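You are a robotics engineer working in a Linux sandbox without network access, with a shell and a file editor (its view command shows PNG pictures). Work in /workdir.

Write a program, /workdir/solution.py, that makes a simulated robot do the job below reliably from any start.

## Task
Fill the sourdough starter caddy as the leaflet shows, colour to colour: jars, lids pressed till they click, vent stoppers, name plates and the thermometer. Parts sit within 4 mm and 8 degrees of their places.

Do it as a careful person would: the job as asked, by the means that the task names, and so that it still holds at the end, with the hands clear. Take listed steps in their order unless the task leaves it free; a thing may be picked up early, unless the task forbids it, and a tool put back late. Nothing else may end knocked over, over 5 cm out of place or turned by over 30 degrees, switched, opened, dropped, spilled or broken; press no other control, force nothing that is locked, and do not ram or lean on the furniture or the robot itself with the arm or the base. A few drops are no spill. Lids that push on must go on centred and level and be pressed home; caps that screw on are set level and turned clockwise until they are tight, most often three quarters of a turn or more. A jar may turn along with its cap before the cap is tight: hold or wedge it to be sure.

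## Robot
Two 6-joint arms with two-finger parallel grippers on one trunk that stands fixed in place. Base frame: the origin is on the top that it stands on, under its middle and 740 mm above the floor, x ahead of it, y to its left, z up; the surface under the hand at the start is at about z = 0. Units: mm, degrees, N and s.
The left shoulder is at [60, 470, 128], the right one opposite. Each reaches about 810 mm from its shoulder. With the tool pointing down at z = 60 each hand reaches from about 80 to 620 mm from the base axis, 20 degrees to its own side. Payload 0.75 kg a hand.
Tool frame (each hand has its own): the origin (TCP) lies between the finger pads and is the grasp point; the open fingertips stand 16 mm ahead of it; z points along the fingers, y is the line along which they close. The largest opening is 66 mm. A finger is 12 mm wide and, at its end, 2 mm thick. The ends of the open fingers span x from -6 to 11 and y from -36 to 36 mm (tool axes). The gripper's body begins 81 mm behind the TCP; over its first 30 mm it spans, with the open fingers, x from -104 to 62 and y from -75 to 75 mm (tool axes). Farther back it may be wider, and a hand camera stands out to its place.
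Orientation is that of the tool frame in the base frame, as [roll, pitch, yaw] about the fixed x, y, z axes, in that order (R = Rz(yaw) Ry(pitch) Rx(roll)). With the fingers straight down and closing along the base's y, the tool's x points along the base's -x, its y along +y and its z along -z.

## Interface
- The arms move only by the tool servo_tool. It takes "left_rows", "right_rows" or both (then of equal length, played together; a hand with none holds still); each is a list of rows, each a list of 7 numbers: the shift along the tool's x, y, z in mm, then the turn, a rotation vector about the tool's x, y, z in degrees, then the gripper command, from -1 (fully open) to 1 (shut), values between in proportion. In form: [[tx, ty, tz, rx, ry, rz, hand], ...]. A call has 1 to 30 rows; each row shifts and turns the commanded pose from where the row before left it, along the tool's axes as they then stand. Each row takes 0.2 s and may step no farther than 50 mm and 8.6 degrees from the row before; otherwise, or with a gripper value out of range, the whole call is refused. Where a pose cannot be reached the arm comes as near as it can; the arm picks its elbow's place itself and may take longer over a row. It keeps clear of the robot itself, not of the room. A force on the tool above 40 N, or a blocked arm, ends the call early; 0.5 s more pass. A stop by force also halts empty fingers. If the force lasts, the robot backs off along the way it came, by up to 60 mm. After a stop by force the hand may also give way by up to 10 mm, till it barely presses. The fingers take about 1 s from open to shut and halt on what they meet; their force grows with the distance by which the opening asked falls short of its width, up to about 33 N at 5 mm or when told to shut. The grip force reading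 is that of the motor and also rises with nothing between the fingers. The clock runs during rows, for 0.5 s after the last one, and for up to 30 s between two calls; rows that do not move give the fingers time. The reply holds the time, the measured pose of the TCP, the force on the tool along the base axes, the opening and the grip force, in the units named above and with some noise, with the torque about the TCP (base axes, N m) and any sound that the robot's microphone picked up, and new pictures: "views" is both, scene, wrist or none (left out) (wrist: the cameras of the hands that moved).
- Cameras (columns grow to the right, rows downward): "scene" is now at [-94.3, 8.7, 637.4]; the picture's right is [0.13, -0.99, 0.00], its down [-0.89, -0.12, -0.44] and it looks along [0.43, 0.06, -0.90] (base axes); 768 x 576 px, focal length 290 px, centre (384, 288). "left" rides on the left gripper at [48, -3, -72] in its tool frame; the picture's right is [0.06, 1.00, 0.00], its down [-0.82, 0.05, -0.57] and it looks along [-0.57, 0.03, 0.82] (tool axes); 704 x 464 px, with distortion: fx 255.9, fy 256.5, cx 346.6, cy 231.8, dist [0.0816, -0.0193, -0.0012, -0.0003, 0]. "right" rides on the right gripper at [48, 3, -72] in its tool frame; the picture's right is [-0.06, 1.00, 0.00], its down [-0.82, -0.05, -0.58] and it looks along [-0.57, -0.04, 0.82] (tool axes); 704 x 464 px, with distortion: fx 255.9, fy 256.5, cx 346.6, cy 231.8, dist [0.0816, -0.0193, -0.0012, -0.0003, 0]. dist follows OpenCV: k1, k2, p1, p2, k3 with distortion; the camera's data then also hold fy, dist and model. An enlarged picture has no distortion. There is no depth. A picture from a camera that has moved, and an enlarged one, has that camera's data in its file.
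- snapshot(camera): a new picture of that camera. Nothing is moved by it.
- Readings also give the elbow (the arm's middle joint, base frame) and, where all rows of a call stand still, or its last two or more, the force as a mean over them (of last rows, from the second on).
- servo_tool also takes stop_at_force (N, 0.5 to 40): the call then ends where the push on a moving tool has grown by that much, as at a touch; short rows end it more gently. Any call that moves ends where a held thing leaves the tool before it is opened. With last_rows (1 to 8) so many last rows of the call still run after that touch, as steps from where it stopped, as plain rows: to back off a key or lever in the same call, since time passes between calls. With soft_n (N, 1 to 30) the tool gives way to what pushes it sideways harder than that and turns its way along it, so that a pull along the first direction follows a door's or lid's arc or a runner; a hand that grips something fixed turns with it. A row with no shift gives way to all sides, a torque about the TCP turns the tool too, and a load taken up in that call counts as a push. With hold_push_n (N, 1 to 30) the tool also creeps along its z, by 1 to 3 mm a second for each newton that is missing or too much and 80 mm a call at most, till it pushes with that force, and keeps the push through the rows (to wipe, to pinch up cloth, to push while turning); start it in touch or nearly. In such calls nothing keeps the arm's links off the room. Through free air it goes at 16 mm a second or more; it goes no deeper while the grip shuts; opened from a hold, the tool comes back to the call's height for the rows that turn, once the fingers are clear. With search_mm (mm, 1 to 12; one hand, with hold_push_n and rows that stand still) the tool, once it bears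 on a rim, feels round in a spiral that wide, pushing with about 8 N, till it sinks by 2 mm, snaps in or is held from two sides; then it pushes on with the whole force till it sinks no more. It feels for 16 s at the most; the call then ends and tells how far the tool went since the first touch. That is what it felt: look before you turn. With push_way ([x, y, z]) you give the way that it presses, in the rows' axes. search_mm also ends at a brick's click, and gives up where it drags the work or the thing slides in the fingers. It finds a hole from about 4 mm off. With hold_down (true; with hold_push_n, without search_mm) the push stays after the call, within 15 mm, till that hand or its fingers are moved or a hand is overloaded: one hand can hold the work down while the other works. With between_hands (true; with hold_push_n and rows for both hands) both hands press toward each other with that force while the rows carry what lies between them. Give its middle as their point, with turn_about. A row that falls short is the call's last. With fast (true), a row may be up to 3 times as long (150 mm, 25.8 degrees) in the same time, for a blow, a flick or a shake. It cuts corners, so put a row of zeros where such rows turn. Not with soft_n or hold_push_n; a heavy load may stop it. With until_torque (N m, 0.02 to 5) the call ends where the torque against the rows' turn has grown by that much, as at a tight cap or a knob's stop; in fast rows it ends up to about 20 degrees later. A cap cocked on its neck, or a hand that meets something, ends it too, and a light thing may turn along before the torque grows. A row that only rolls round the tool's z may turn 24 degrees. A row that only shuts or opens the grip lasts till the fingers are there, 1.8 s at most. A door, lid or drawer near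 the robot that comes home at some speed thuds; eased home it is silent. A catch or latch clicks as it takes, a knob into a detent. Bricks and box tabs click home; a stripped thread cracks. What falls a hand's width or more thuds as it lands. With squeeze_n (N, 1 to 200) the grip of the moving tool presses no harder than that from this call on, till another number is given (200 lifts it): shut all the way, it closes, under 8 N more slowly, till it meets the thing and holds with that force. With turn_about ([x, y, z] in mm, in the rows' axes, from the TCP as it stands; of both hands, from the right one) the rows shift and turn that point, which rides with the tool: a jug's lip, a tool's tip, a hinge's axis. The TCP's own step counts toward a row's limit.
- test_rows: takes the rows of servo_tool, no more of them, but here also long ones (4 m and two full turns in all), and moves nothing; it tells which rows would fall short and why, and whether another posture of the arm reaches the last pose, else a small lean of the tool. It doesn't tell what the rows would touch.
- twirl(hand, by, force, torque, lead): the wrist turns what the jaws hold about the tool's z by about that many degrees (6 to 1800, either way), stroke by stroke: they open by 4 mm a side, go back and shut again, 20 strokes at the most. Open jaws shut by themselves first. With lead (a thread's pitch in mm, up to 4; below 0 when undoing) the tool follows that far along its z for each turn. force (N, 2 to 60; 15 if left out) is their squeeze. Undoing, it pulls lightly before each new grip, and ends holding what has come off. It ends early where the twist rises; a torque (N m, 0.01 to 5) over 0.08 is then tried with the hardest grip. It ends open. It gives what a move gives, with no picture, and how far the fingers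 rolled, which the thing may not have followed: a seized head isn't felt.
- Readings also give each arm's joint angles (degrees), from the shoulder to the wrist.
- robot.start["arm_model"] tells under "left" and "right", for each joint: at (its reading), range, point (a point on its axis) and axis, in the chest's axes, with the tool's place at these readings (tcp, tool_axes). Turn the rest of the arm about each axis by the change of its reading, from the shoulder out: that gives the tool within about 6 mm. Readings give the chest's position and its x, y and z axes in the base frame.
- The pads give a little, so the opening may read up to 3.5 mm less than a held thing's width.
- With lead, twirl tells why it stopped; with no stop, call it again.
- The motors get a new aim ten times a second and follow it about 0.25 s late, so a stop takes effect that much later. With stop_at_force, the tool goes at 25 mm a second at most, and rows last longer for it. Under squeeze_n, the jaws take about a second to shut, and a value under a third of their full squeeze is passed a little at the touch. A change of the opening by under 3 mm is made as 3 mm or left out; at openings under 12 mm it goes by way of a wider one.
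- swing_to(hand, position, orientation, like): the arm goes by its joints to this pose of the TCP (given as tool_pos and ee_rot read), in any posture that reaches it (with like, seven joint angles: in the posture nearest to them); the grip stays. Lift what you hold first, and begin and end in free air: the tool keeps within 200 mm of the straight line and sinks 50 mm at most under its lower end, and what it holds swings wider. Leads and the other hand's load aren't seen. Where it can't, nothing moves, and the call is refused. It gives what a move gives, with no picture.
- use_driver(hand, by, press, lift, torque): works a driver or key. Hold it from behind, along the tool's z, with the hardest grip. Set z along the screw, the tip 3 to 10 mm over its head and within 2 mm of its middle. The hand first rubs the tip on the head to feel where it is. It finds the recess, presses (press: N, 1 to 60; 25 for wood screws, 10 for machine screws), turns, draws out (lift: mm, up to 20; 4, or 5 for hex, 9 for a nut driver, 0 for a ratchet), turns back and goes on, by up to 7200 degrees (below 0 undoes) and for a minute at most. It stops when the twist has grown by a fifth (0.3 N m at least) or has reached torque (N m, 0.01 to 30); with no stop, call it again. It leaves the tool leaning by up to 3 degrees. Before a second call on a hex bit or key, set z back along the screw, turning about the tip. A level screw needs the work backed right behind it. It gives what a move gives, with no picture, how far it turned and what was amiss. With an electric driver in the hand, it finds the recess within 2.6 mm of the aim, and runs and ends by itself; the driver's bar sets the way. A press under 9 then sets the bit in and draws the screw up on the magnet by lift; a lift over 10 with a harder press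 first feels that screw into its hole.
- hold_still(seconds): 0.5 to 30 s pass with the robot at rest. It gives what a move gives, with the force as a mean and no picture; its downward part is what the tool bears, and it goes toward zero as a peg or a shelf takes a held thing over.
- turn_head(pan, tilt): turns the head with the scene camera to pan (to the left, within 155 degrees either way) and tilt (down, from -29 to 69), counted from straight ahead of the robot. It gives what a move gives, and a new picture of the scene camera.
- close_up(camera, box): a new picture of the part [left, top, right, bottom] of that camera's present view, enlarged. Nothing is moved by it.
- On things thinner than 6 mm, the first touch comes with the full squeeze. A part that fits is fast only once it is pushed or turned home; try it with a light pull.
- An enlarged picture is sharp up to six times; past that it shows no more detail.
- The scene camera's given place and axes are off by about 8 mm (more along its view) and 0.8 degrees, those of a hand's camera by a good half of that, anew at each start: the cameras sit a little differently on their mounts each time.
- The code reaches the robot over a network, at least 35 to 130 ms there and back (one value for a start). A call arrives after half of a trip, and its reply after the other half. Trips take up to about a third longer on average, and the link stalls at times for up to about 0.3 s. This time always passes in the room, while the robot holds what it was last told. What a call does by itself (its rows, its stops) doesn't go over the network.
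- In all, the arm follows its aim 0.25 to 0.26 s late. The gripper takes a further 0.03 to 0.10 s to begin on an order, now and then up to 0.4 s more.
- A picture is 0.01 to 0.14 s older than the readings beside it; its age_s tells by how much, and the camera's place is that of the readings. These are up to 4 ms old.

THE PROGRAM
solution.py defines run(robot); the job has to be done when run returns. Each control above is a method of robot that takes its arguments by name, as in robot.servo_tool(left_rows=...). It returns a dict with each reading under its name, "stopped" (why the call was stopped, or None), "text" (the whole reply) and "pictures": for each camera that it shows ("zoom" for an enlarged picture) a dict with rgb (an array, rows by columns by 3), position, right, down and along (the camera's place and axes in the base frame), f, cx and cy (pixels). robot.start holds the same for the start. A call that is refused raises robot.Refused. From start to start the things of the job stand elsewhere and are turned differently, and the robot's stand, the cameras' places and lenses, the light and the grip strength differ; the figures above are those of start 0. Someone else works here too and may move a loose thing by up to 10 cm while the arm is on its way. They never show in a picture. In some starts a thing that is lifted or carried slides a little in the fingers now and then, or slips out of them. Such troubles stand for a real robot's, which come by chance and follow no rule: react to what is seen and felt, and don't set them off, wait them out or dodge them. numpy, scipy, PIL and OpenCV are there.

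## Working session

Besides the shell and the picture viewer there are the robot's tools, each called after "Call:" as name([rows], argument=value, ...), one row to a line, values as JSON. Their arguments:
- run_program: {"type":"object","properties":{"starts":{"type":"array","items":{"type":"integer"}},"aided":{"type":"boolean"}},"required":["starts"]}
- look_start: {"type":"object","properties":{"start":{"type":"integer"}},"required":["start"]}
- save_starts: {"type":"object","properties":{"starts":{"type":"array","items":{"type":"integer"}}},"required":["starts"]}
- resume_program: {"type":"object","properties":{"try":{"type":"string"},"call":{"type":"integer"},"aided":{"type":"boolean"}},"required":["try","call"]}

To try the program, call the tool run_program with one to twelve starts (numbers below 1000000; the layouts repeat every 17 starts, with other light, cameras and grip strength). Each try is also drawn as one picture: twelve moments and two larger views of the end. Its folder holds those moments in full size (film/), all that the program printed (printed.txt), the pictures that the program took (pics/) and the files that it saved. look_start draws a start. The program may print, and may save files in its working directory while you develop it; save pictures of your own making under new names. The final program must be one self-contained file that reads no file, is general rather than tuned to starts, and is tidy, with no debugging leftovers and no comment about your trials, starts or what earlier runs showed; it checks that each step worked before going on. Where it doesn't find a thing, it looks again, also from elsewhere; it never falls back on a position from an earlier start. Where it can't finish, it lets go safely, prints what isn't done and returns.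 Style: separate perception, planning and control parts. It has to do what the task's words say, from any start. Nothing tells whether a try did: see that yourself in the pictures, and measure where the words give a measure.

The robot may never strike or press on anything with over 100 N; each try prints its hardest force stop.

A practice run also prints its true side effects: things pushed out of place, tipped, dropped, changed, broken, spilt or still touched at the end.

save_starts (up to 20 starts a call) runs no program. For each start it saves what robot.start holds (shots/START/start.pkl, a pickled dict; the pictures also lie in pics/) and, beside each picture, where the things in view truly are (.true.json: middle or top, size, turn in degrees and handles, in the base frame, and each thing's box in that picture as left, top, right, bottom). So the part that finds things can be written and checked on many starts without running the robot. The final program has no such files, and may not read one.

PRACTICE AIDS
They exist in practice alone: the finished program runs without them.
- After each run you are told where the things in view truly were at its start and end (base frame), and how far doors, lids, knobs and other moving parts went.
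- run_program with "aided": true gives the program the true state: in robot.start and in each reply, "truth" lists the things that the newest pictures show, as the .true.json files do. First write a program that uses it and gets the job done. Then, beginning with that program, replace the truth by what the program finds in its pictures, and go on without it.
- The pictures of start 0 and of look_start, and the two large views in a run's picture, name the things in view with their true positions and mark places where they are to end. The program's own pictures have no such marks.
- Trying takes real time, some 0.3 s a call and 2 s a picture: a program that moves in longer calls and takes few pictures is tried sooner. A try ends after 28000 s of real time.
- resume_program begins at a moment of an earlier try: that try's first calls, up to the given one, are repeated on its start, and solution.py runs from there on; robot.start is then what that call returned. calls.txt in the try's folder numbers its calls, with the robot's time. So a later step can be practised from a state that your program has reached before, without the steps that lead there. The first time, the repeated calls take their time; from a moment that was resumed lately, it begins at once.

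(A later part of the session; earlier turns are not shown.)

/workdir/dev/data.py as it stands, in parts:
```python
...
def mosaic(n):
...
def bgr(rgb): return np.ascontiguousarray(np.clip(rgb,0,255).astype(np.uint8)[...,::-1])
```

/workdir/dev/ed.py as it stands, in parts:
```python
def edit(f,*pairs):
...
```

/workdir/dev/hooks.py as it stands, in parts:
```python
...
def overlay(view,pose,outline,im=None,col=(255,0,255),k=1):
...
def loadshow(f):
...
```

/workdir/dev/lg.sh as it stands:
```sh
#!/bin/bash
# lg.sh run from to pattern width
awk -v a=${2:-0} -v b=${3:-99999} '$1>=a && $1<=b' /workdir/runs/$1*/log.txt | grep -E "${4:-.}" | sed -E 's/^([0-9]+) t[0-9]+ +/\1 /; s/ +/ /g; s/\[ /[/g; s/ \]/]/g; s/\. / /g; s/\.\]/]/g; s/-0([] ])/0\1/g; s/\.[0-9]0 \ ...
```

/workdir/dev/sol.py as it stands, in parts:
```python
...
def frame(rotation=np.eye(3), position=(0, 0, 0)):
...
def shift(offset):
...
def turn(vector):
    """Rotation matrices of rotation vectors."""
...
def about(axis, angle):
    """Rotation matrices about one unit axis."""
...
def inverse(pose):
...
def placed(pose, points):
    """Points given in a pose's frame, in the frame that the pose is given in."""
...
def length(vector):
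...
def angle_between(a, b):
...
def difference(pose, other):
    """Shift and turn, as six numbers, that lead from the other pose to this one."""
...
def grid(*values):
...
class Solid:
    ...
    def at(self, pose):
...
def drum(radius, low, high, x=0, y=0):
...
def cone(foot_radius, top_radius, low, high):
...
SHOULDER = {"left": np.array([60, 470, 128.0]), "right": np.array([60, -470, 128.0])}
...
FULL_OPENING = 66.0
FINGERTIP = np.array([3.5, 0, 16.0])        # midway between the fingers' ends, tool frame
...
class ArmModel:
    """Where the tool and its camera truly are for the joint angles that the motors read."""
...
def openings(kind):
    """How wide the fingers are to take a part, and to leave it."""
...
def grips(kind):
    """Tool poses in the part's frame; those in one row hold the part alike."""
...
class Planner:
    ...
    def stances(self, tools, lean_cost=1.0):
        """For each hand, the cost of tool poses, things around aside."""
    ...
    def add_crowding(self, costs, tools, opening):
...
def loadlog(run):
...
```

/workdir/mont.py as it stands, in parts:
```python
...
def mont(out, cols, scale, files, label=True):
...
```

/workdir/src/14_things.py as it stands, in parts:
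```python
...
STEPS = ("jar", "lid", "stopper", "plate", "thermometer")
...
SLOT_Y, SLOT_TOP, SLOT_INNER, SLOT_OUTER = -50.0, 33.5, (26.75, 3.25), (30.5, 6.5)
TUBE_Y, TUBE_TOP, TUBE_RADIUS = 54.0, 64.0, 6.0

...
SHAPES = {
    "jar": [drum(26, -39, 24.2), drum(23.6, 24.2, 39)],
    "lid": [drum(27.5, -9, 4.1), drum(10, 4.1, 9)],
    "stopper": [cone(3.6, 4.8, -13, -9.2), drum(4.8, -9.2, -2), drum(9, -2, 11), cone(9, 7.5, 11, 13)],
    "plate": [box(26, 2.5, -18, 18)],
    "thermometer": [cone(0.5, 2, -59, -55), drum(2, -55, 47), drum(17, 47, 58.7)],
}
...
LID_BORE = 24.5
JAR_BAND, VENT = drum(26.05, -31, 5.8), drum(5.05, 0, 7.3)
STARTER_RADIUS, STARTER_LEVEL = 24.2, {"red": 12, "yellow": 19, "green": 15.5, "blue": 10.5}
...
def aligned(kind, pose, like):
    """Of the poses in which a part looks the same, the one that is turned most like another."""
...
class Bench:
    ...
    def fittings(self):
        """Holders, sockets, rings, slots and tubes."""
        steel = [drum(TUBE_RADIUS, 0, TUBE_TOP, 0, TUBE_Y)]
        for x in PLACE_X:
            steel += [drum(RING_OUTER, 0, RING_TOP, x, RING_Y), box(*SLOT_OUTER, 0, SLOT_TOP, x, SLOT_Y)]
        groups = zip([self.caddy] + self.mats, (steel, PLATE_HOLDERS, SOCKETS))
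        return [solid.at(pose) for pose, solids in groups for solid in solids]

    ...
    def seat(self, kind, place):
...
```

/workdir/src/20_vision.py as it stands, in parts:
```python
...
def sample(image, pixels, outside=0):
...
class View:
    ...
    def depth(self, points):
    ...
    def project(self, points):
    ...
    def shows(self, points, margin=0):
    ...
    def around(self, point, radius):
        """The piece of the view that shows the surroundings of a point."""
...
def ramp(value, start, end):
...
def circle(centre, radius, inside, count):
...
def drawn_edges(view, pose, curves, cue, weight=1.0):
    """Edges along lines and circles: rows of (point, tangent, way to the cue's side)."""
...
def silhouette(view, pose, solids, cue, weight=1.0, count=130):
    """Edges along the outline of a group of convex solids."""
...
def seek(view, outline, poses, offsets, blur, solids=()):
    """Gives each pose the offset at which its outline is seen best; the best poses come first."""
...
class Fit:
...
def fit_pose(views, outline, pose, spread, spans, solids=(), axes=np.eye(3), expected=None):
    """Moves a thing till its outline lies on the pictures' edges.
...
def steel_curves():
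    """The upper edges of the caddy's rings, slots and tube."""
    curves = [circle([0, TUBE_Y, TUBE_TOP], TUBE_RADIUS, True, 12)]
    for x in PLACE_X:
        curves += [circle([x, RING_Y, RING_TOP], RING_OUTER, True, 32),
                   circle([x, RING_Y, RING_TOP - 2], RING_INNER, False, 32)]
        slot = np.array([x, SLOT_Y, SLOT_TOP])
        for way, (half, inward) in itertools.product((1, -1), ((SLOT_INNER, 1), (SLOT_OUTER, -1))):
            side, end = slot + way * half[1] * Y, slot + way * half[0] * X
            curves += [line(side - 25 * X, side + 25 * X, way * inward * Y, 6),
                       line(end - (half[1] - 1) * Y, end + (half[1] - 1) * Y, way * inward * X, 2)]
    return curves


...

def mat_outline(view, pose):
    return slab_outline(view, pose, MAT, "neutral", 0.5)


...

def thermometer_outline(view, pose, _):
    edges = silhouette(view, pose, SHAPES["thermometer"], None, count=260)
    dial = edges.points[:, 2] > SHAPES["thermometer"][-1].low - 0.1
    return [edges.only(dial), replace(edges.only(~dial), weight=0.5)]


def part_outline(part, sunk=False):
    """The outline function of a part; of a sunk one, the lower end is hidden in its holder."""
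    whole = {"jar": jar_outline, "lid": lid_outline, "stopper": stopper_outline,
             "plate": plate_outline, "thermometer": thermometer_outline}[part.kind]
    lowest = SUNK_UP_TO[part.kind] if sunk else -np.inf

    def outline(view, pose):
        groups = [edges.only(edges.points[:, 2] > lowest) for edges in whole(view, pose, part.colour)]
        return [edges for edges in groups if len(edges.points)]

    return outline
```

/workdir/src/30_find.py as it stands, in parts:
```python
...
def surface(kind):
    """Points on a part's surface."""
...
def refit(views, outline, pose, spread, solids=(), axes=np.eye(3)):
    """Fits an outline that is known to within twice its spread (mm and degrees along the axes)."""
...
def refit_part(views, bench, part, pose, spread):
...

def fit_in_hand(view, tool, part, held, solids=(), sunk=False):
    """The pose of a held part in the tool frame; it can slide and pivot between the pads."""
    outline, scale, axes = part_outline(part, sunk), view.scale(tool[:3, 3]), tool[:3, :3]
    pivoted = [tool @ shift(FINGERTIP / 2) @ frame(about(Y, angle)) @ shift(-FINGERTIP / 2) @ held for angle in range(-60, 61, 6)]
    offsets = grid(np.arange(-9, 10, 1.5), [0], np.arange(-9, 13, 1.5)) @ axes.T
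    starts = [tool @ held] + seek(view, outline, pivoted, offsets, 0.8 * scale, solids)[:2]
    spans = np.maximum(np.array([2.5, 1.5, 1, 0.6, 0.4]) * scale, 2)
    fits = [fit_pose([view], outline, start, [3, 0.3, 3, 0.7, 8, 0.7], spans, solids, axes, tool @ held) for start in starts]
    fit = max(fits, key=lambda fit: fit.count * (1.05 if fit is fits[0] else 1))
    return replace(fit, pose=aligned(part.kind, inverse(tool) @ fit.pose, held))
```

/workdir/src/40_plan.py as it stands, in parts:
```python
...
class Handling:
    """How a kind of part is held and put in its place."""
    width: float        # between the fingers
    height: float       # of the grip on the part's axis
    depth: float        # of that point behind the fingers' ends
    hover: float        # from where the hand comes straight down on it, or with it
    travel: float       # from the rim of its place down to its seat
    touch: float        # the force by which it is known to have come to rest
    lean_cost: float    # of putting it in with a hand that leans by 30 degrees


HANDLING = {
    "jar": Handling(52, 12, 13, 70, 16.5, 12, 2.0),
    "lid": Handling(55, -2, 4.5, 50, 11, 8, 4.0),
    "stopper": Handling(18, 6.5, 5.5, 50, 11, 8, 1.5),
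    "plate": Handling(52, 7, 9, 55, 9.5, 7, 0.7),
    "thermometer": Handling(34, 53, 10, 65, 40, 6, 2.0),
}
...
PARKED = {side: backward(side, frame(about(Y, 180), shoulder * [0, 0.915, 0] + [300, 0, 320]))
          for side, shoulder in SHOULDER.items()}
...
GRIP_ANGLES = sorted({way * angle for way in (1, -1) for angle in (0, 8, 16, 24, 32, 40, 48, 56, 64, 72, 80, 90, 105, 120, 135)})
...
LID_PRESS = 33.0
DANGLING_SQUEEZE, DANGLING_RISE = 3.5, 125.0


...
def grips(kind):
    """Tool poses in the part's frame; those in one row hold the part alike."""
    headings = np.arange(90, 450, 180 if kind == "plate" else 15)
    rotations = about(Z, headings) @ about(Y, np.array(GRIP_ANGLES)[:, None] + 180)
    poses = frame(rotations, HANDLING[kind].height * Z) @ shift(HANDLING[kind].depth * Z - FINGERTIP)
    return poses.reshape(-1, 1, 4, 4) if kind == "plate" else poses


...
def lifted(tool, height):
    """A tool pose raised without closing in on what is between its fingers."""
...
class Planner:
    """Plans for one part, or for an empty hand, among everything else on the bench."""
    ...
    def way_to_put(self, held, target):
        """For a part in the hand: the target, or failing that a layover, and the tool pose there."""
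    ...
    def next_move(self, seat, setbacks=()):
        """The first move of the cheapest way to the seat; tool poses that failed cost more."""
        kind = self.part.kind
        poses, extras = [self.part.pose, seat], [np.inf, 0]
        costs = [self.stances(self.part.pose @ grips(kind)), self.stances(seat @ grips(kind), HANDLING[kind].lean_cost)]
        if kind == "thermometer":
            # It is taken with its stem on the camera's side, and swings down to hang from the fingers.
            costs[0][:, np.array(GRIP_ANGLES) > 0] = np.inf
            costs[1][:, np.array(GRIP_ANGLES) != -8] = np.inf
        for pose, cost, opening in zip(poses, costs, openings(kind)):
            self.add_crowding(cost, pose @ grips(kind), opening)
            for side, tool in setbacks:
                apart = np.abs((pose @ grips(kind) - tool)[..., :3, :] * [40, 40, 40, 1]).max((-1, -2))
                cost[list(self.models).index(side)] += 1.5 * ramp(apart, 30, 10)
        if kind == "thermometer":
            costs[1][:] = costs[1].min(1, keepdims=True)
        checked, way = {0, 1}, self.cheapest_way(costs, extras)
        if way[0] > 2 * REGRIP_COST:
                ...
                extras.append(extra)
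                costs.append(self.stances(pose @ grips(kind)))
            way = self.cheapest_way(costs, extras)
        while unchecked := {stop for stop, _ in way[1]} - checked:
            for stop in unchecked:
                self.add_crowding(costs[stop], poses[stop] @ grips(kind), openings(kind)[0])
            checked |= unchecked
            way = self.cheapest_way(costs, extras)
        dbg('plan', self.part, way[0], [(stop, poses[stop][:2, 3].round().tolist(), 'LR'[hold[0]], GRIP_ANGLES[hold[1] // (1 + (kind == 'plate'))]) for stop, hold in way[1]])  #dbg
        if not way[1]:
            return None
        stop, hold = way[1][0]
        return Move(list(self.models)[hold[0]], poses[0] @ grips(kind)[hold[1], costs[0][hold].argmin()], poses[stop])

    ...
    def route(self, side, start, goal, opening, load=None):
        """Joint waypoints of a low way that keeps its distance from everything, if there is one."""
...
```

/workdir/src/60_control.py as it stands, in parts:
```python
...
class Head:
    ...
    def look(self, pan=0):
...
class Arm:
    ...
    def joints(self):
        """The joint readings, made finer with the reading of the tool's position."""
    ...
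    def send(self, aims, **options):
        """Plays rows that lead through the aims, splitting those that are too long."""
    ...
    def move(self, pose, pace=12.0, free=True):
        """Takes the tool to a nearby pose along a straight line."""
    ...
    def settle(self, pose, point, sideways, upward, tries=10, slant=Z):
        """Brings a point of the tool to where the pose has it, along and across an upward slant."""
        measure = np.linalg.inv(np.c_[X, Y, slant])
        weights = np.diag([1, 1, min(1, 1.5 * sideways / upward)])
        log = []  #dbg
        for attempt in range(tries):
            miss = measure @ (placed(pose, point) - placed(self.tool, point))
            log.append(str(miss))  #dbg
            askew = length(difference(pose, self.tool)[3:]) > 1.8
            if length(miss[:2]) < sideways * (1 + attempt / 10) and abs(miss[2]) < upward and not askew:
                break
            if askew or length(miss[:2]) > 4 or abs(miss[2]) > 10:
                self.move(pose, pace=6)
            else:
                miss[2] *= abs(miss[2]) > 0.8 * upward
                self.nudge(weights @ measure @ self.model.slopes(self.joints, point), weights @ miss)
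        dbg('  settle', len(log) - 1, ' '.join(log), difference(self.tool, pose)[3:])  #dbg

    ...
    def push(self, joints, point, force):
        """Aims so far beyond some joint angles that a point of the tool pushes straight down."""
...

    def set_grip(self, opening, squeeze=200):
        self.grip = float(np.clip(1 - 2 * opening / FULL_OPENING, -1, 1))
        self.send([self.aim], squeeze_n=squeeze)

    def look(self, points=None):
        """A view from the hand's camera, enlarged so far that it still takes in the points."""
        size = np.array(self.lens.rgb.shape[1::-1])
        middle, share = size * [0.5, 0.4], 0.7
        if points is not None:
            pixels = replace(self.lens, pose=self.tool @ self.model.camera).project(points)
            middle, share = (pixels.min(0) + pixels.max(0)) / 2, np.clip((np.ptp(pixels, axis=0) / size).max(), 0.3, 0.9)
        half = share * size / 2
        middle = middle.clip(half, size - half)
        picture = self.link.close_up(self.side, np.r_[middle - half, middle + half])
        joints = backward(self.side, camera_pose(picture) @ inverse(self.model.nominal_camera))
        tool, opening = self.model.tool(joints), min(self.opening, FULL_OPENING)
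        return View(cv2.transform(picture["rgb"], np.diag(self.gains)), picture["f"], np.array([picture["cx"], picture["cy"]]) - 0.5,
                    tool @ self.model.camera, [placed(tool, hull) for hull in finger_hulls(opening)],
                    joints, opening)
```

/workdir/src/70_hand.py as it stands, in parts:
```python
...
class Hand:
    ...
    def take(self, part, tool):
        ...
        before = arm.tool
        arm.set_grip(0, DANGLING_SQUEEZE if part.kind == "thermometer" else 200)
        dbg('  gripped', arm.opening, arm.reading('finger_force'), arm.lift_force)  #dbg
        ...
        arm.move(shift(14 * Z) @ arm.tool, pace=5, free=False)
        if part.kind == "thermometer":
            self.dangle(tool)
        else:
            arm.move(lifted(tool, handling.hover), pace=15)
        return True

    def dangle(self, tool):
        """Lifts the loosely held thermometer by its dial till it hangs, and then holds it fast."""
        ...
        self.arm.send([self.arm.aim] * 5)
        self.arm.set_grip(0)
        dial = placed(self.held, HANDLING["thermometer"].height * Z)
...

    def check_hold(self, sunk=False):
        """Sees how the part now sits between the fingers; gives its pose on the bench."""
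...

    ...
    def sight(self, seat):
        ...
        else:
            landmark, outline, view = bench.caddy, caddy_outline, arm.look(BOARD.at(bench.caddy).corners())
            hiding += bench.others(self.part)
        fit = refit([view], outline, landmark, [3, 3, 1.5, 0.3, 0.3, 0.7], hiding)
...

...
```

View /workdir/v/a.png

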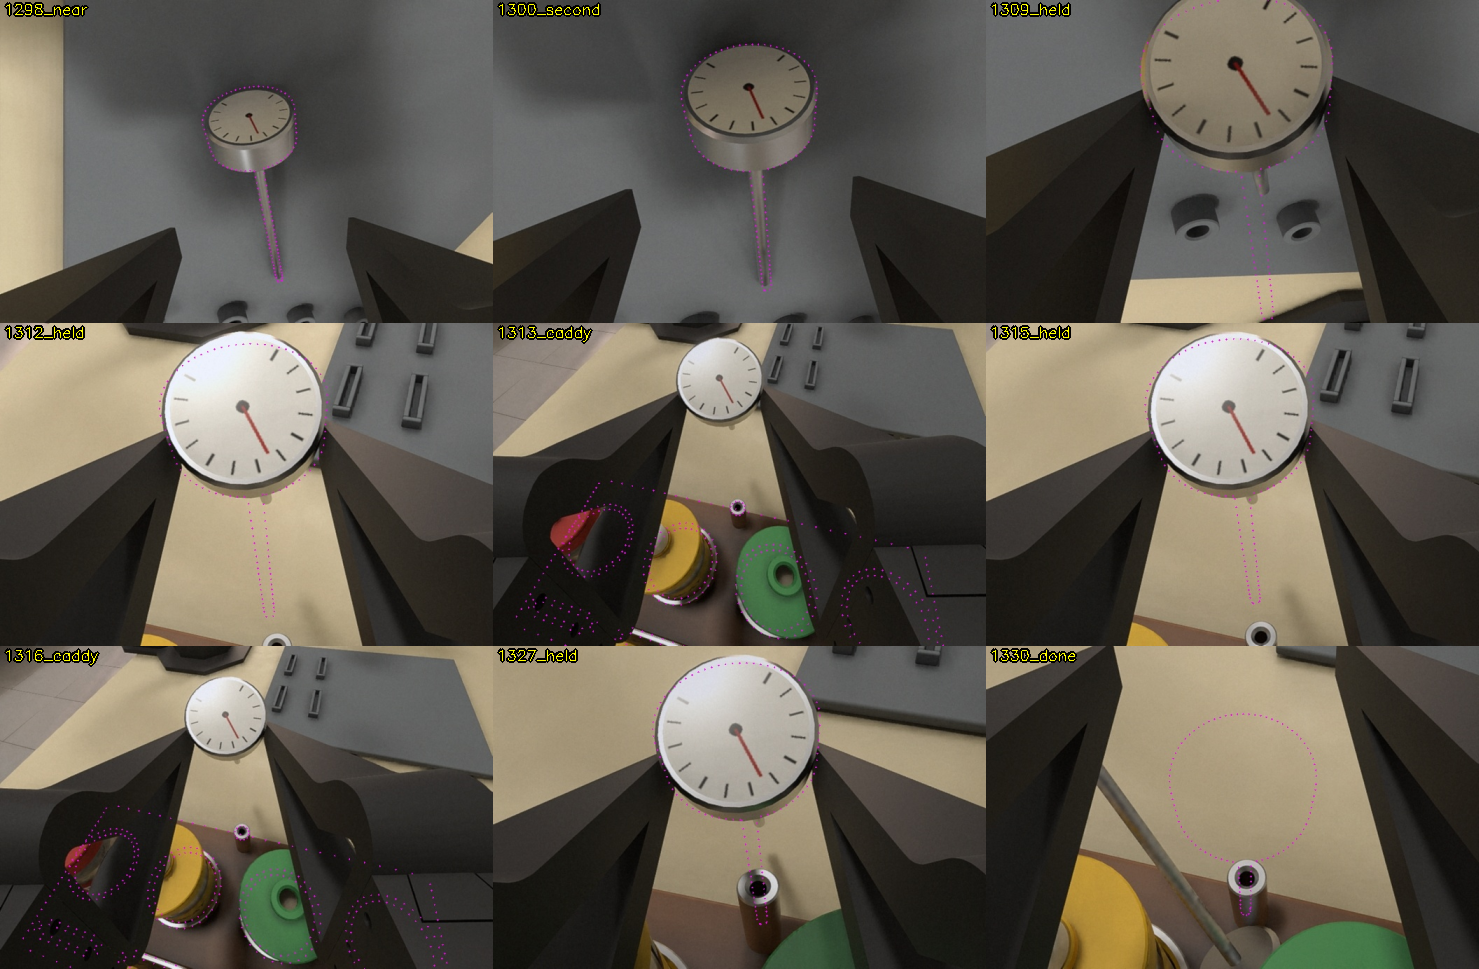

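```bash
cd /workdir; dev/lg.sh 018_start900001 70 120; cat dev/jd.py; cd dev; python3 - <<'E'
from sol import *
L=loadlog('../runs/018_start900001')
for i in range(84,96):
    n,kw,r=L[i]
    if 'right_tool_pos' in r: print(i,n,len(kw.get('right_rows',[])),r['right_tool_pos'],r['right_contact_force'],r['right_width'],r['right_joint angles'],r['stopped'])
E
```

```text
70 cal [57 25 73 9 87 64] 0.93 232 [-0.4 0.3 0.4 0 0 0]
70 errors [-0.9 0.4 -0.1 3.8 2 16.5 2.2 2.5 0.3 -0.6 -0.6 0 0 -4.1] [0.4 0.3 0.3 0.6 0.2 0.4 0.5 0.5]
82 survey caddy 0.97 458 [0 0 0.1 0 0 0]
82 survey jr 0.83/127 jy 0.88/126 jg 0.78/115 jb 0.63/91 lr 0.98/110 ly 0.98/110 lg 0.99/110 lb 0.92/102 pr 1.00/69 py 0.99/69 pg 0.99/69 pb 1.00/70 s 1.00/87 s 0.94/74 s 1.00/70 s 0.90/94 t
82 bench jr(483,358,49/1) jy(188,158,45/16) jg(82,295,39/0) jb(161,-79,39/0) lr(227,-341,19/1) ly(575,-333,9/0) lg(512,-148,9/0) lb(212,-456,18/22) pr(220,260,28/0) py(279,358,28/0) pg(224,3
82 TASK thermometer 0
82 plan thermometer 8.74 [(1, [403.0, -40.0], 'R', -80)]
86 nearby 0 [-0.9 1.7 1.5 -1.1 -2.2 -0.4]
88 second look 0.87 [0.6 -0.9 1.6 0.3 0.5 0.6] T[-3 -1.5 3.7] tilt 84/82
89 settle 1 .. [-0.1 -0.8 -0.2] [-0.1 -0.4 -0.8]
93 TROUBLE stopped in row 1 (right hand): the force on the tool passed its limit at 46 N (the readings are from after the stop); the commanded pose is now the measured one
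107 survey caddy 0.97 457 [0 0 0.1 0 0 0]
107 survey jr 0.83/126 jy 0.89/128 jg 0.77/114 jb 0.63/91 lr 0.99/111 ly 0.98/110 lg 0.99/111 lb 0.91/101 pr 1.00/70 py 1.00/70 pg 1.00/70 pb 1.00/70 s 1.00/87 s 0.95/75 s 1.00/70 s 0.90/94 
107 bench jr(483,358,49/1) jy(188,158,45/16) jg(82,295,39/0) jb(161,-79,39/0) lr(227,-341,19/1) ly(575,-333,9/0) lg(512,-148,9/0) lb(212,-456,18/22) pr(220,260,28/0) py(279,358,28/0) pg(224,
107 TASK thermometer 0
107 plan thermometer inf []
107 TROUBLE the thermometer cannot be reached
117 survey caddy 0.97 457 [0 0 0.1 0 0 0]
117 survey jr 0.84/128 jy 0.87/125 jg 0.77/114 jb 0.64/92 lr 0.99/111 ly 0.98/110 lg 0.99/110 lb 0.91/101 pr 1.00/70 py 1.00/70 pg 1.00/70 pb 1.00/70 s 1.00/87 s 1.00/79 s 1.00/70 s 0.90/95 
117 bench jr(483,358,49/1) jy(188,158,45/16) jg(82,295,39/0) jb(161,-79,39/0) lr(227,-341,19/1) ly(575,-333,9/0) lg(512,-148,9/0) lb(212,-456,18/22) pr(220,260,28/0) py(279,358,28/0) pg(224,
117 TASK thermometer 0
117 plan thermometer inf []
117 TROUBLE the thermometer cannot be reached
from data import *
def rd(r,side):
    q=np.delete(r[side+'_joint angles'],2)*JOINT_SIGNS[side]; J=jacobian(side,q); m=r[side+'_tool_pos']-forward(side,q)[0][:3,3]
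    return q+J.T@np.linalg.solve(J@J.T+np.eye(3),m)
def torque(r,side,q):
    T=forward(side,q+np.r_[np.zeros((1,6)),1e-3*np.eye(6)])[0]; J=np.array([difference(t,T[0]) for t in T[1:]]).T/1e-3
    J[:3]*=np.degrees(1)/1000
    return -(J.T@np.r_[r[side+'_contact_force'],r[side+'_torque']])
def series(run,side):
    A=None; o=[]
    for i,(name,kw,r) in enumerate(loadlog(run)):
        path=[]
        if name=='swing_to' and kw['hand']==side: A=frame(Rotation.from_euler('xyz',kw['orientation'],degrees=True).as_matrix(),kw['position']); path=[A]
        elif name=='servo_tool' and side+'_rows' in kw and A is not None:
            for row in kw[side+'_rows']: A=A@frame(turn(row[3:6]),row[:3]); path.append(A)
            if r['stopped'] or 'out of reach' in r['text']: A=None; continue
        else: continue
        q=rd(r,side); o.append(dict(i=i,t=r['clock'],aim=backward(side,A),path=backward(side,np.array(path)),q=q,tau=torque(r,side,q),lever=-jacobian(side,q,(0,0,-110))[2],F=np.array(r[side+'_contact_force']),w=r[side+'_width']))
    return {k:(np.array([x[k] for x in o]) if k!='path' else [x[k] for x in o]) for k in o[0]}
def J6(side,q):
    T=forward(side,q+np.r_[np.zeros((1,6)),1e-3*np.eye(6)])[0]; J=np.array([difference(t,T[0]) for t in T[1:]]).T/1e-3
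    J[:3]*=np.degrees(1)/1000; return J
def grav(side,q):
    Q=q+np.r_[np.zeros((1,6)),1e-3*np.eye(6)]; T,w,e=forward(side,Q); z=np.c_[e[:,2],w[:,2],T[:,2,3],T[:,2,0]*100]
    return (z[1:]-z[0])/1e-3*np.degrees(1)/1000
84 servo_tool 30 [241.2, -590.1, 92.5] [5.6, -4.6, 0.4] 49.9 [-43.4, -19.7, 0.0, 137.9, 12.0, 63.7, 148.5] None
85 servo_tool 3 [231.5, -595.8, 81.9] [4.2, -4.7, 1.4] 49.9 [-46.7, -19.7, 0.0, 140.3, 12.7, 61.1, 155.5] None
87 servo_tool 6 [235.4, -584.1, 52.7] [-0.6, -0.6, 4.7] 49.9 [-44.6, -17.5, 0.0, 145.4, 15.3, 52.7, 153.5] None
89 servo_tool 1 [235.4, -585.2, 51.1] [1.7, -1.4, 2.9] 49.9 [-44.9, -17.5, 0.0, 145.7, 15.6, 51.8, 153.6] None
90 servo_tool 7 [237.8, -577.4, 20.7] [-3.2, -0.9, 11.0] 49.9 [-43.2, -12.1, 0.0, 148.8, 18.2, 44.2, 150.9] None
91 servo_tool 1 [238.1, -577.4, 20.3] [-10.1, 1.0, 21.9] 49.7 [-42.8, -12.1, 0.0, 148.8, 17.7, 43.9, 151.7] None
92 servo_tool 1 [238.0, -577.5, 19.9] [-18.0, 2.7, 31.3] 49.7 [-42.5, -12.1, 0.0, 148.8, 17.4, 43.8, 152.2] None
93 servo_tool 1 [238.3, -577.6, 20.3] [-2.0, -1.0, 10.7] 49.5 [-42.4, -12.2, 0.0, 148.8, 17.2, 43.7, 152.9] stopped in row 1 (right hand): the force on the tool passed its limit at 46 N (the readings are from after the stop); the commanded pose is now the measured one
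94 servo_tool 6 [240.6, -580.1, 60.8] [-0.3, -1.3, -6.8] 49.9 [-42.2, -19.3, 0.0, 144.8, 14.4, 53.4, 157.3] None
95 servo_tool 30 [304.6, -438.7, 306.7] [0.3, 0.3, -4.7] 49.9 [6.8, -20.0, 0.0, 95.3, 0.6, 103.8, 17.5] None
```

```bash
cd /workdir/dev; ls ../runs/018_start900002/o ../runs/018_start900003/o | grep jpg | tr '\n' ' '; python3 - <<'E'
from data import *
ims=[]
for f in ['016_start103/o/1300_second','016_start103/o/1309_held']+[g[8:-4] for g in sorted(glob.glob('../runs/018_start900002/o/*second.pkl')+glob.glob('../runs/018_start900002/o/*held.pkl'))[:2]]:
    v,p,pose,b,held,tool=loadshow('../runs/'+f+'.pkl'); ims.append(bgr(v.rgb))
mont('../v/a.png',2,1,ims)
E
```

```text
0085_near.jpg 0087_second.jpg 0098_held.jpg 0100_held.jpg 0101_caddy.jpg 0103_held.jpg 0104_caddy.jpg 0115_held.jpg 0118_held.jpg 0119_caddy.jpg 0133_held.jpg 0137_done.jpg 0085_near.jpg 0087_second.jpg 0108_near.jpg 0110_second.jpg 0118_held.jpg 0120_held.jpg 0121_caddy.jpg 0123_held.jpg 0124_caddy.jpg 0141_held.jpg 0144_held.jpg 0145_caddy.jpg 0161_held.jpg 0164_held.jpg 0165_caddy.jpg 0177_held.jpg 0181_done.jpg 0196_near.jpg 0198_second.jpg 0219_near.jpg 0225_near.jpg 0228_near.jpg 0230_second.jpg 0251_near.jpg 0254_near.jpg 0257_near.jpg 0260_near.jpg 0277_near.jpg 0279_second.jpg 0300_near.jpg 
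```

View /workdir/v/a.png

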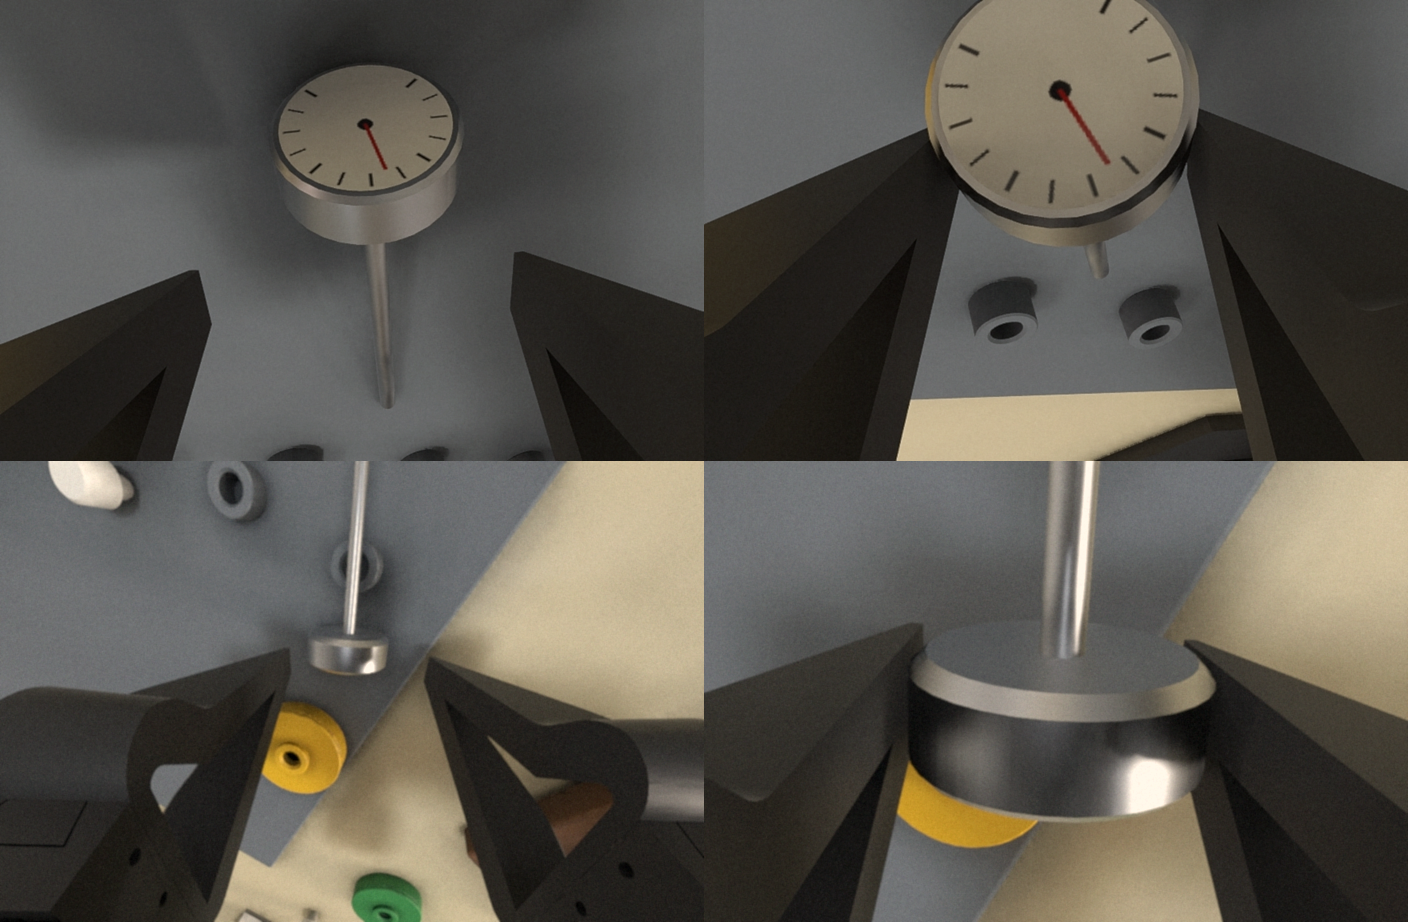

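```bash
cd /workdir/dev; python3 - <<'E'
from ed import edit
edit('14_things.py',
 ('TUBE_Y, TUBE_TOP, TUBE_RADIUS = 54.0, 64.0, 6.0','TUBE_Y, TUBE_TOP, TUBE_INNER, TUBE_OUTER = 54.0, 64.0, 3.2, 6.0'),
 ('[cone(0.5, 2, -59, -55), drum(2, -55, 47), drum(17, 47, 58.7)]','[cone(0.5, 2.2, -59, -55), drum(2.2, -55, 47.5), drum(17, 47.5, 57.2), cone(17, 15.8, 57.2, 58.7)]'),
 ('drum(TUBE_RADIUS,','drum(TUBE_OUTER,'),
 ('JAR_BAND, VENT = drum(26.05, -31, 5.8), drum(5.05, 0, 7.3)','JAR_BAND, VENT, DIAL_HUB = drum(26.05, -31, 5.8), drum(5.05, 0, 7.3), drum(1.4, 0, 58.7)\nSTEM, DIAL = SHAPES["thermometer"][1:3]'))
edit('20_vision.py',
 ('TUBE_TOP], TUBE_RADIUS,','TUBE_TOP], TUBE_OUTER,'),
 ('def mat_outline(','''def tube_outline(view, pose):
    mouth = [circle([0, TUBE_Y, TUBE_TOP], radius, radius == TUBE_OUTER, 32) for radius in (TUBE_INNER, TUBE_OUTER)]
    return [drawn_edges(view, pose, mouth, "steel")]


def mat_outline('''),
 ('def thermometer_outline(','def part_outline','''def thermometer_outline(view, pose, _):
    edges = silhouette(view, pose, SHAPES["thermometer"], None, count=260)
    dial = edges.points[:, 2] > DIAL.low - 0.1
    outline = [edges.only(dial), replace(edges.only(~dial), weight=0.5)]
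    if view.scale(pose[:3, 3]) > 2.5 and angle_between(view.pose[:3, 3] - placed(pose, DIAL.high * Z), pose[:3, 2]) < 70:
        outline.append(drawn_edges(view, pose, [circle(DIAL_HUB.high * Z, DIAL_HUB.a, False, 20)], "light"))
    return outline


'''))
edit('30_find.py',
 ('def fit_in_hand(',None,'''def trace_stem(view, pose, hinge):
    """Pivots a thermometer about its dial till its stem runs and ends as a thin line in the view does."""
    cover, dial = view.cover([replace(DIAL, a=19, b=19).at(pose)]), placed(pose, DIAL.high * Z)
    axes = np.array([hinge, np.cross(hinge, pose[:3, 2])])
    for step in (1, 0.125):
        swings = step * grid(range(-40, 41), np.arange(-10, 11) * 0.4)
        poses = shift(dial) @ frame(turn(swings @ axes)) @ shift(-dial) @ pose
        points = placed(poses, np.linspace(STEM.low - 3, STEM.high, 50)[:, None] * Z)
        rgb = [sample(view.rgb, view.project(points + out * STEM.a * hinge)).astype(np.float32) for out in (-1.5, -0.6, 0, 0.6, 1.5)]
        ridge = np.maximum(rgb[1:4] - np.maximum(rgb[0], rgb[4]), np.minimum(rgb[0], rgb[4]) - rgb[1:4]).max((0, -1))
        flanks = sum(ramp(np.abs(rgb[k] - rgb[k + 1]).max(-1), 4, 16) for k in (0, 3))
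        evidence = (2 * ramp(ridge, 5, 14) + flanks) / 4
        pixels = view.project(points)
        seen = length(np.gradient(pixels, axis=1)) * view.shows(points, 3) * (sample(cover, pixels) > view.depth(points))
        best = ((seen * (evidence - 0.5)).sum(1) - 0.02 * length(swings)).argmax()
        pose = poses[best]
    seen = seen[best] / view.scale(points[best, 0])
    return Fit(pose, seen @ evidence[best] / max(seen.sum(), 10), seen.sum(), None)


def fit_in_hand(view, tool, part, held, sunk=False):
    """The pose of a held part in the tool frame; it can slide and pivot between the pads."""
    outline, scale, axes = part_outline(part, sunk), view.scale(tool[:3, 3]), tool[:3, :3]
    if part.kind == "thermometer":
        pose = tool @ held if sunk else trace_stem(view, tool @ held, axes[:, 1]).pose
        fit = refit([view], outline, pose, [4, 0.3, 4, 0.7, 1, 0.7], axes=axes)
        fit = fit if sunk else trace_stem(view, fit.pose, axes[:, 1])
    else:
        pivoted = tool @ shift(FINGERTIP / 2) @ frame(about(Y, range(-60, 61, 6))) @ shift(-FINGERTIP / 2) @ held
        offsets = grid(np.arange(-9, 10, 1.5), [0], np.arange(-9, 13, 1.5)) @ axes.T
        starts = [tool @ held] + seek(view, outline, pivoted, offsets, 0.8 * scale)[:2]
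        spans = np.maximum(np.array([2.5, 1.5, 1, 0.6, 0.4]) * scale, 2)
        fits = [fit_pose([view], outline, start, [3, 0.3, 3, 0.7, 8, 0.7], spans, (), axes, tool @ held) for start in starts]
        fit = max(fits, key=lambda fit: fit.count * (1.05 if fit is fits[0] else 1))
    return replace(fit, pose=aligned(part.kind, inverse(tool) @ fit.pose, held))
'''))
edit('40_plan.py',
 ('''    lean_cost: float    # of putting it in with a hand that leans by 30 degrees
''','''    lean_cost: float    # of putting it in with a hand that leans by 30 degrees
    angles: tuple = (-135, 135)     # between the fingers and the part's axis
'''),
 ('Handling(34, 53, 10, 65, 40, 6, 2.0),','Handling(34, 53, 9, 65, 40, 6, 0.1, angles=(72, 90)),     # with its tip in sight'),
 ('DANGLING_SQUEEZE, DANGLING_RISE = 3.5, 125.0\n',''),
 ('''    rotations = about(Z, headings) @ about(Y, np.array(GRIP_ANGLES)[:, None] + 180)
''','''    angles = np.unique(np.clip(GRIP_ANGLES, *HANDLING[kind].angles))
    rotations = about(Z, headings) @ about(Y, angles[:, None] + 180)
'''),
 ('''        if kind == "thermometer":
            # It is taken with its stem on the camera's side, and swings down to hang from the fingers.
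            costs[0][:, np.array(GRIP_ANGLES) > 0] = np.inf
            costs[1][:, np.array(GRIP_ANGLES) != -8] = np.inf
''',''),
 ('''        if kind == "thermometer":
            costs[1][:] = costs[1].min(1, keepdims=True)
''',''),
 ("GRIP_ANGLES[hold[1] // (1 + (kind == 'plate'))]","int(np.unique(np.clip(GRIP_ANGLES, *HANDLING[kind].angles))[hold[1] // (1 + (kind == 'plate'))])"))
edit('70_hand.py',
 ('arm.set_grip(0, DANGLING_SQUEEZE if part.kind == "thermometer" else 200)','arm.set_grip(0)'),
 ('''        if part.kind == "thermometer":
            self.dangle(tool)''','    def check_hold','''        arm.move(lifted(tool, handling.hover), pace=15)
        return True

'''),
 ('''        else:
            landmark, outline, view = bench.caddy, caddy_outline''','''        elif self.part.kind == "thermometer":
            landmark, outline, view = bench.caddy, tube_outline, arm.look(placed(bench.caddy, [[0, TUBE_Y, TUBE_TOP]]))
        else:
            landmark, outline, view = bench.caddy, caddy_outline'''))
edit('60_control.py',
 ('''    def set_grip(self, opening, squeeze=200):''','    def look(self, points=None)','''    def set_grip(self, opening):
        self.grip = float(np.clip(1 - 2 * opening / FULL_OPENING, -1, 1))
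        self.send([self.aim])

'''),
 ('''            log.append(str(miss))  #dbg
''','''            log.append(str(miss))  #dbg
            if self.lift_force > 14:
                self.push(self.joints, point, 0)
                log.append('BEARS')  #dbg
                break
'''))
E
cd ..; ./build.sh; cd dev; cat > p1.py <<'E'
from data import *
B=pickle.load(open('benches.pkl','rb')); M={s:ArmModel(s,np.eye(4)) for s in SHOULDER}
out=[]; sol.dbg=lambda *a: out.append(a)
only=os.environ.get('K')
for n in map(int,sys.argv[1:]) if sys.argv[1:] else range(17):
    b=B[n]; o=[]; t0=time.time(); fails=0; top=[]
    for kind in STEPS:
        for i,p in enumerate([p for p in b.parts if p.kind==kind]):
            if not only or only==kind:
                pl=Planner(b,M,p); m=pl.next_move(b.seat(kind,i)); a=out[-1]
                if a[2]>10 or only: o.append('%s%d %.0f:%s'%(kind[0],i,a[2],'>'.join('%s%d'%x[2:] for x in a[3])))
                if m:
                    held=inverse(m.take)@p.pose; w=Planner(b,{m.side:M[m.side]},p).way_to_put(held,m.target); H=HANDLING[kind].hover
                    q=[M[m.side].joints(lifted(T,H)) for T in (m.take,w[1])]
                    if only: o.append(str(q[1].round()))
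                    r=[pl.route(m.side,PARKED[m.side],q[0],66),pl.route(m.side,*q,HANDLING[kind].width,placed(held,surface(kind)))]
                    if any(x is None for x in r): o.append('NOROUTE %s%d %s'%(kind[0],i,[x is None for x in r]))
            p.pose=b.seat(kind,i)
    print(n,'%.0fs'%(time.time()-t0),' | '.join(o))
E
K=thermometer python3 p1.py; python3 - <<'E'
from data import *
ims=[]
for f in ['1309_held','1312_held','1315_held']:
    v,p,pose,b,held,tool=loadshow('../runs/016_start103/o/'+f+'.pkl'); t0=time.time(); fit=fit_in_hand(v,tool,p,held); print(time.time()-t0,fit.support,fit.count,angle_between((tool@fit.pose)[:3,2],Z)); ims.append(overlay(v,tool@fit.pose,part_outline(p)))
v,p,pose,b,held,tool=loadshow('../runs/016_start103/o/1300_second.pkl'); fit=refit_part([v],b,p,pose,[3,3,3,1,1,3]); print(fit.support,difference(fit.pose,pose)); ims.append(overlay(v,fit.pose,part_outline(p)))
mont('../v/a.png',2,1,ims)
E
```

```text
0 0s t0 inf:
1 0s t0 13:R72 | [ 88.  44.  54. -72.  87. -83.]
2 0s t0 11:R72 | [43. 28. 82. 76. 74. 73.]
3 0s t0 7:L72 | [-23.  26.  85. -71.  90. -67.]
4 0s t0 7:R80 | [29. 36. 75. 81. 86. 70.]
5 0s t0 7:R80 | [ 94.  37.  72. -83.  80. -72.]
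6 0s t0 12:R72 | [ 90.  49.  44. -70. 109. -80.]
7 0s t0 8:R72 | [ 91.  40.  61. -69. 102. -74.]
8 0s t0 8:R80 | [36. 36. 74. 80. 88. 70.]
9 0s t0 16:R90>L72 | [63. 27. 78. 10. 74. 60.]
10 0s t0 12:R90 | [ 14.  23. 104.  79. 103.  51.]
11 0s t0 8:R72 | [49. 44. 53. 73. 50. 95.]
12 0s t0 9:R72 | [47. 46. 50. 73. 59. 94.]
13 0s t0 8:R72 | [23. 25. 88. 71. 90. 66.]
14 0s t0 8:R80 | [42. 31. 82. 78. 92. 66.]
15 0s t0 7:R72 | [40. 30. 78. 74. 82. 73.]
16 0s t0 7:R80 | [35. 44. 59. 80. 90. 76.]
0.2845139503479004 0.5098751786530125 5.379837116094549 69.41243429895037
0.25919294357299805 0.0 0.0 29.025388884377396
0.25896358489990234 0.0 0.0 28.459413725201255
0.7438271559023015 [ 0.6  1.5  1.   0.4 -0.4 -0.7]
```

View /workdir/v/a.png

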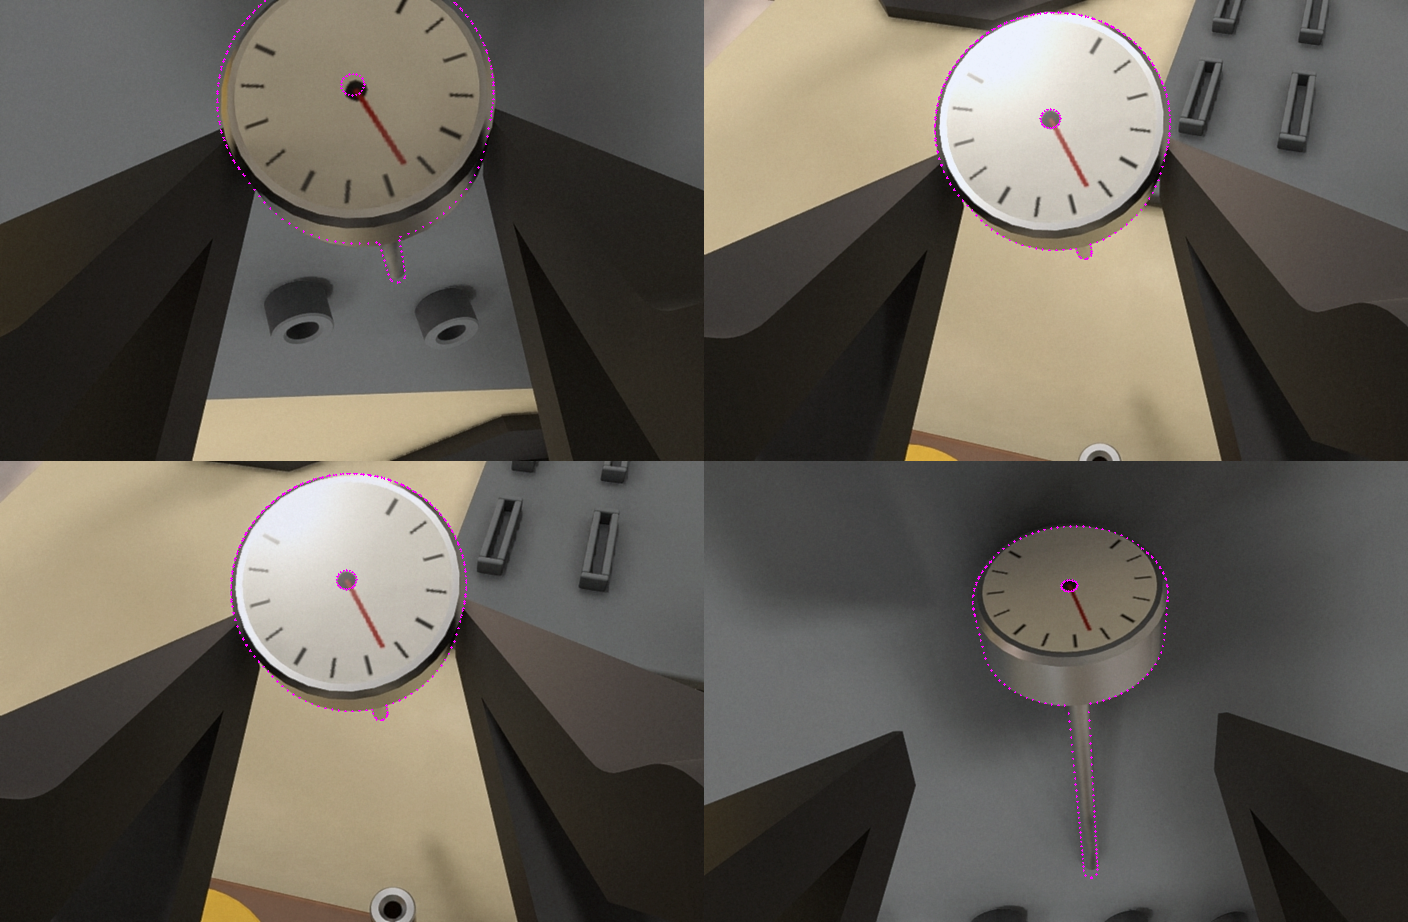

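```bash
cd /workdir/dev; python3 - <<'E'
from data import *
B=pickle.load(open('benches.pkl','rb')); M={s:ArmModel(s,np.eye(4)) for s in SHOULDER}
HANDLING['thermometer'].angles=(56,90)
for n in range(17):
    b=B[n]
    for kind in STEPS[:4]:
        for i,p in enumerate([p for p in b.parts if p.kind==kind]): p.pose=b.seat(kind,i)
    p=b.parts[-1]; pl=Planner(b,M,p); k='thermometer'; o=[]
    for pose,op in zip((p.pose,b.seat(k,0)),openings(k)):
        c=pl.stances(pose@grips(k),.1); c0=c.min(-1); pl.add_crowding(c,pose@grips(k),op); o+=[c0.ravel(),c.min(-1).ravel()]
    print(n,'take',o[1],'put',o[3], 'free' ,o[2] if n in (0,1,6) else '')
E
```

```text
0 take [inf inf inf inf inf inf inf inf inf inf] put [0.4 0.5 0.6 0.7 2.7 0.4 0.5 0.6 0.7 1.8] free [0.4 0.5 0.6 0.7 0.9 0.4 0.5 0.6 0.7 1. ]
1 take [inf inf inf inf inf 2.6 1.7 1.7 1.6 1.5] put [0.4 0.5 0.6 0.7 0.9 0.4 1.2 5.4 inf inf] free [0.4 0.5 0.6 0.7 0.9 0.4 0.5 0.6 0.7 1. ]
2 take [inf inf inf inf inf 4.8 3.8 4.  4.5 5. ] put [0.4 0.5 0.6 0.8 2.9 0.4 0.5 0.6 0.7 1. ] free 
3 take [0.7 0.  0.  0.  0.  inf inf 1.  0.5 0.4] put [0.4 0.5 0.6 0.7 1.3 0.4 1.2 1.6 inf inf] free 
4 take [inf inf inf inf inf 3.5 1.  0.2 0.  0. ] put [0.4 0.8 1.2 1.  2.7 0.4 0.5 0.6 0.7 1. ] free 
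5 take [inf 2.2 1.8 1.7 1.8 1.5 0.6 0.4 0.3 0.3] put [0.4 0.5 0.6 0.7 2.  0.4 0.5 0.6 0.7 1.3] free 
6 take [inf inf inf inf inf 4.7 3.8 3.6 3.2 3.4] put [0.4 0.5 0.6 0.7 0.9 0.4 1.2 2.6 inf inf] free [0.4 0.5 0.6 0.7 0.9 0.4 0.5 0.6 0.7 0.9]
7 take [inf inf inf inf inf 1.2 0.3 0.2 0.1 0.1] put [0.4 0.5 0.6 0.7 2.5 0.4 0.8 1.6 2.2 4.1] free 
8 take [inf inf inf inf inf 2.1 1.4 1.2 1.1 1.1] put [0.4 0.5 0.6 0.7 1.  0.4 0.5 0.6 0.7 0.9] free 
9 take [inf inf inf inf inf inf inf inf 2.  1.3] put [0.4 0.5 0.6 0.7 0.9 0.5 1.5 6.9 inf inf] free 
10 take [inf inf inf inf inf 6.5 5.7 5.6 5.1 4.3] put [2.  1.9 5.5 inf inf 0.4 0.5 0.6 0.7 0.9] free 
11 take [inf inf inf inf inf 1.  0.1 0.  0.  0. ] put [0.4 0.5 0.6 0.7 1.4 1.1 1.3 2.2 inf inf] free 
12 take [inf inf inf inf inf 1.  0.2 0.  0.  0. ] put [0.4 0.5 0.6 0.7 0.9 0.4 1.2 3.  inf inf] free 
13 take [inf inf inf inf inf 3.  1.7 1.4 1.4 1.8] put [0.4 1.  1.6 inf 5.7 0.4 0.5 0.6 0.7 1.2] free 
14 take [inf inf inf inf inf 2.4 1.6 1.5 1.5 1.4] put [0.4 1.2 4.7 inf inf 0.4 0.5 0.6 0.7 0.9] free 
15 take [inf inf inf inf inf 1.  0.1 0.1 0.  0. ] put [0.4 0.5 0.6 0.7 0.9 0.4 0.5 0.6 0.7 0.9] free 
16 take [inf inf inf inf inf 1.7 0.6 0.4 0.3 0.3] put [0.4 0.5 0.6 0.7 1.2 0.4 0.5 0.6 0.7 1. ] free 
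```

```bash
cd /workdir/dev; python3 - <<'E'
from data import *
B=pickle.load(open('benches.pkl','rb')); M={s:ArmModel(s,np.eye(4)) for s in SHOULDER}
HANDLING['thermometer'].angles=(-135,135)
b=B[0]; v=mosaic(0)
for kind in STEPS[:4]:
    for i,p in enumerate([p for p in b.parts if p.kind==kind]): p.pose=b.seat(kind,i)
p=b.parts[-1]; pl=Planner(b,M,p); k='thermometer'
print(p.pose, placed(p.pose,53*Z), b.leaflet[:3,3], placed(inverse(b.leaflet),placed(p.pose,53*Z)))
c=pl.stances(p.pose@grips(k),.1); print(GRIP_ANGLES); print(c.min(-1)); pl.add_crowding(c,p.pose@grips(k),50); print(c.min(-1))
cv2.imwrite('../v/a.png',cv2.resize(bgr(v.around(p.pose[:3,3],160).rgb),None,fx=1.6,fy=1.6))
E
```

```text
[[ -0.   -0.1   1.  479.1]
 [  1.   -0.    0.  -25.2]
 [ -0.    1.    0.1  10.4]
 [  0.    0.    0.    1. ]] [531.6 -22.6  17.3] [584.7 114.2  -0. ] [ -49.3 -139.1   -5.7]
[-135, -120, -105, -90, -80, -72, -64, -56, -48, -40, -32, -24, -16, -8, 0, 8, 16, 24, 32, 40, 48, 56, 64, 72, 80, 90, 105, 120, 135]
[[4.3 3.2 4.4 8.  inf inf inf inf inf inf inf inf inf inf inf inf inf inf inf inf inf inf inf inf inf 6.7 4.2 1.4 1.4]
 [3.3 2.4 1.6 4.4 inf inf inf inf inf inf inf inf inf inf inf inf inf inf inf inf inf inf inf inf inf 4.6 1.3 0.4 0.4]]
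[[ 8.7  inf  inf  inf  inf  inf  inf  inf  inf  inf  inf  inf  inf  inf  inf  inf  inf  inf  inf  inf  inf  inf  inf  inf  inf  inf  4.4  1.8  inf]
 [10.3  2.4  inf  inf  inf  inf  inf  inf  inf  inf  inf  inf  inf  inf  inf  inf  inf  inf  inf  inf  inf  inf  inf  inf  inf  inf  1.3  0.4  inf]]
```

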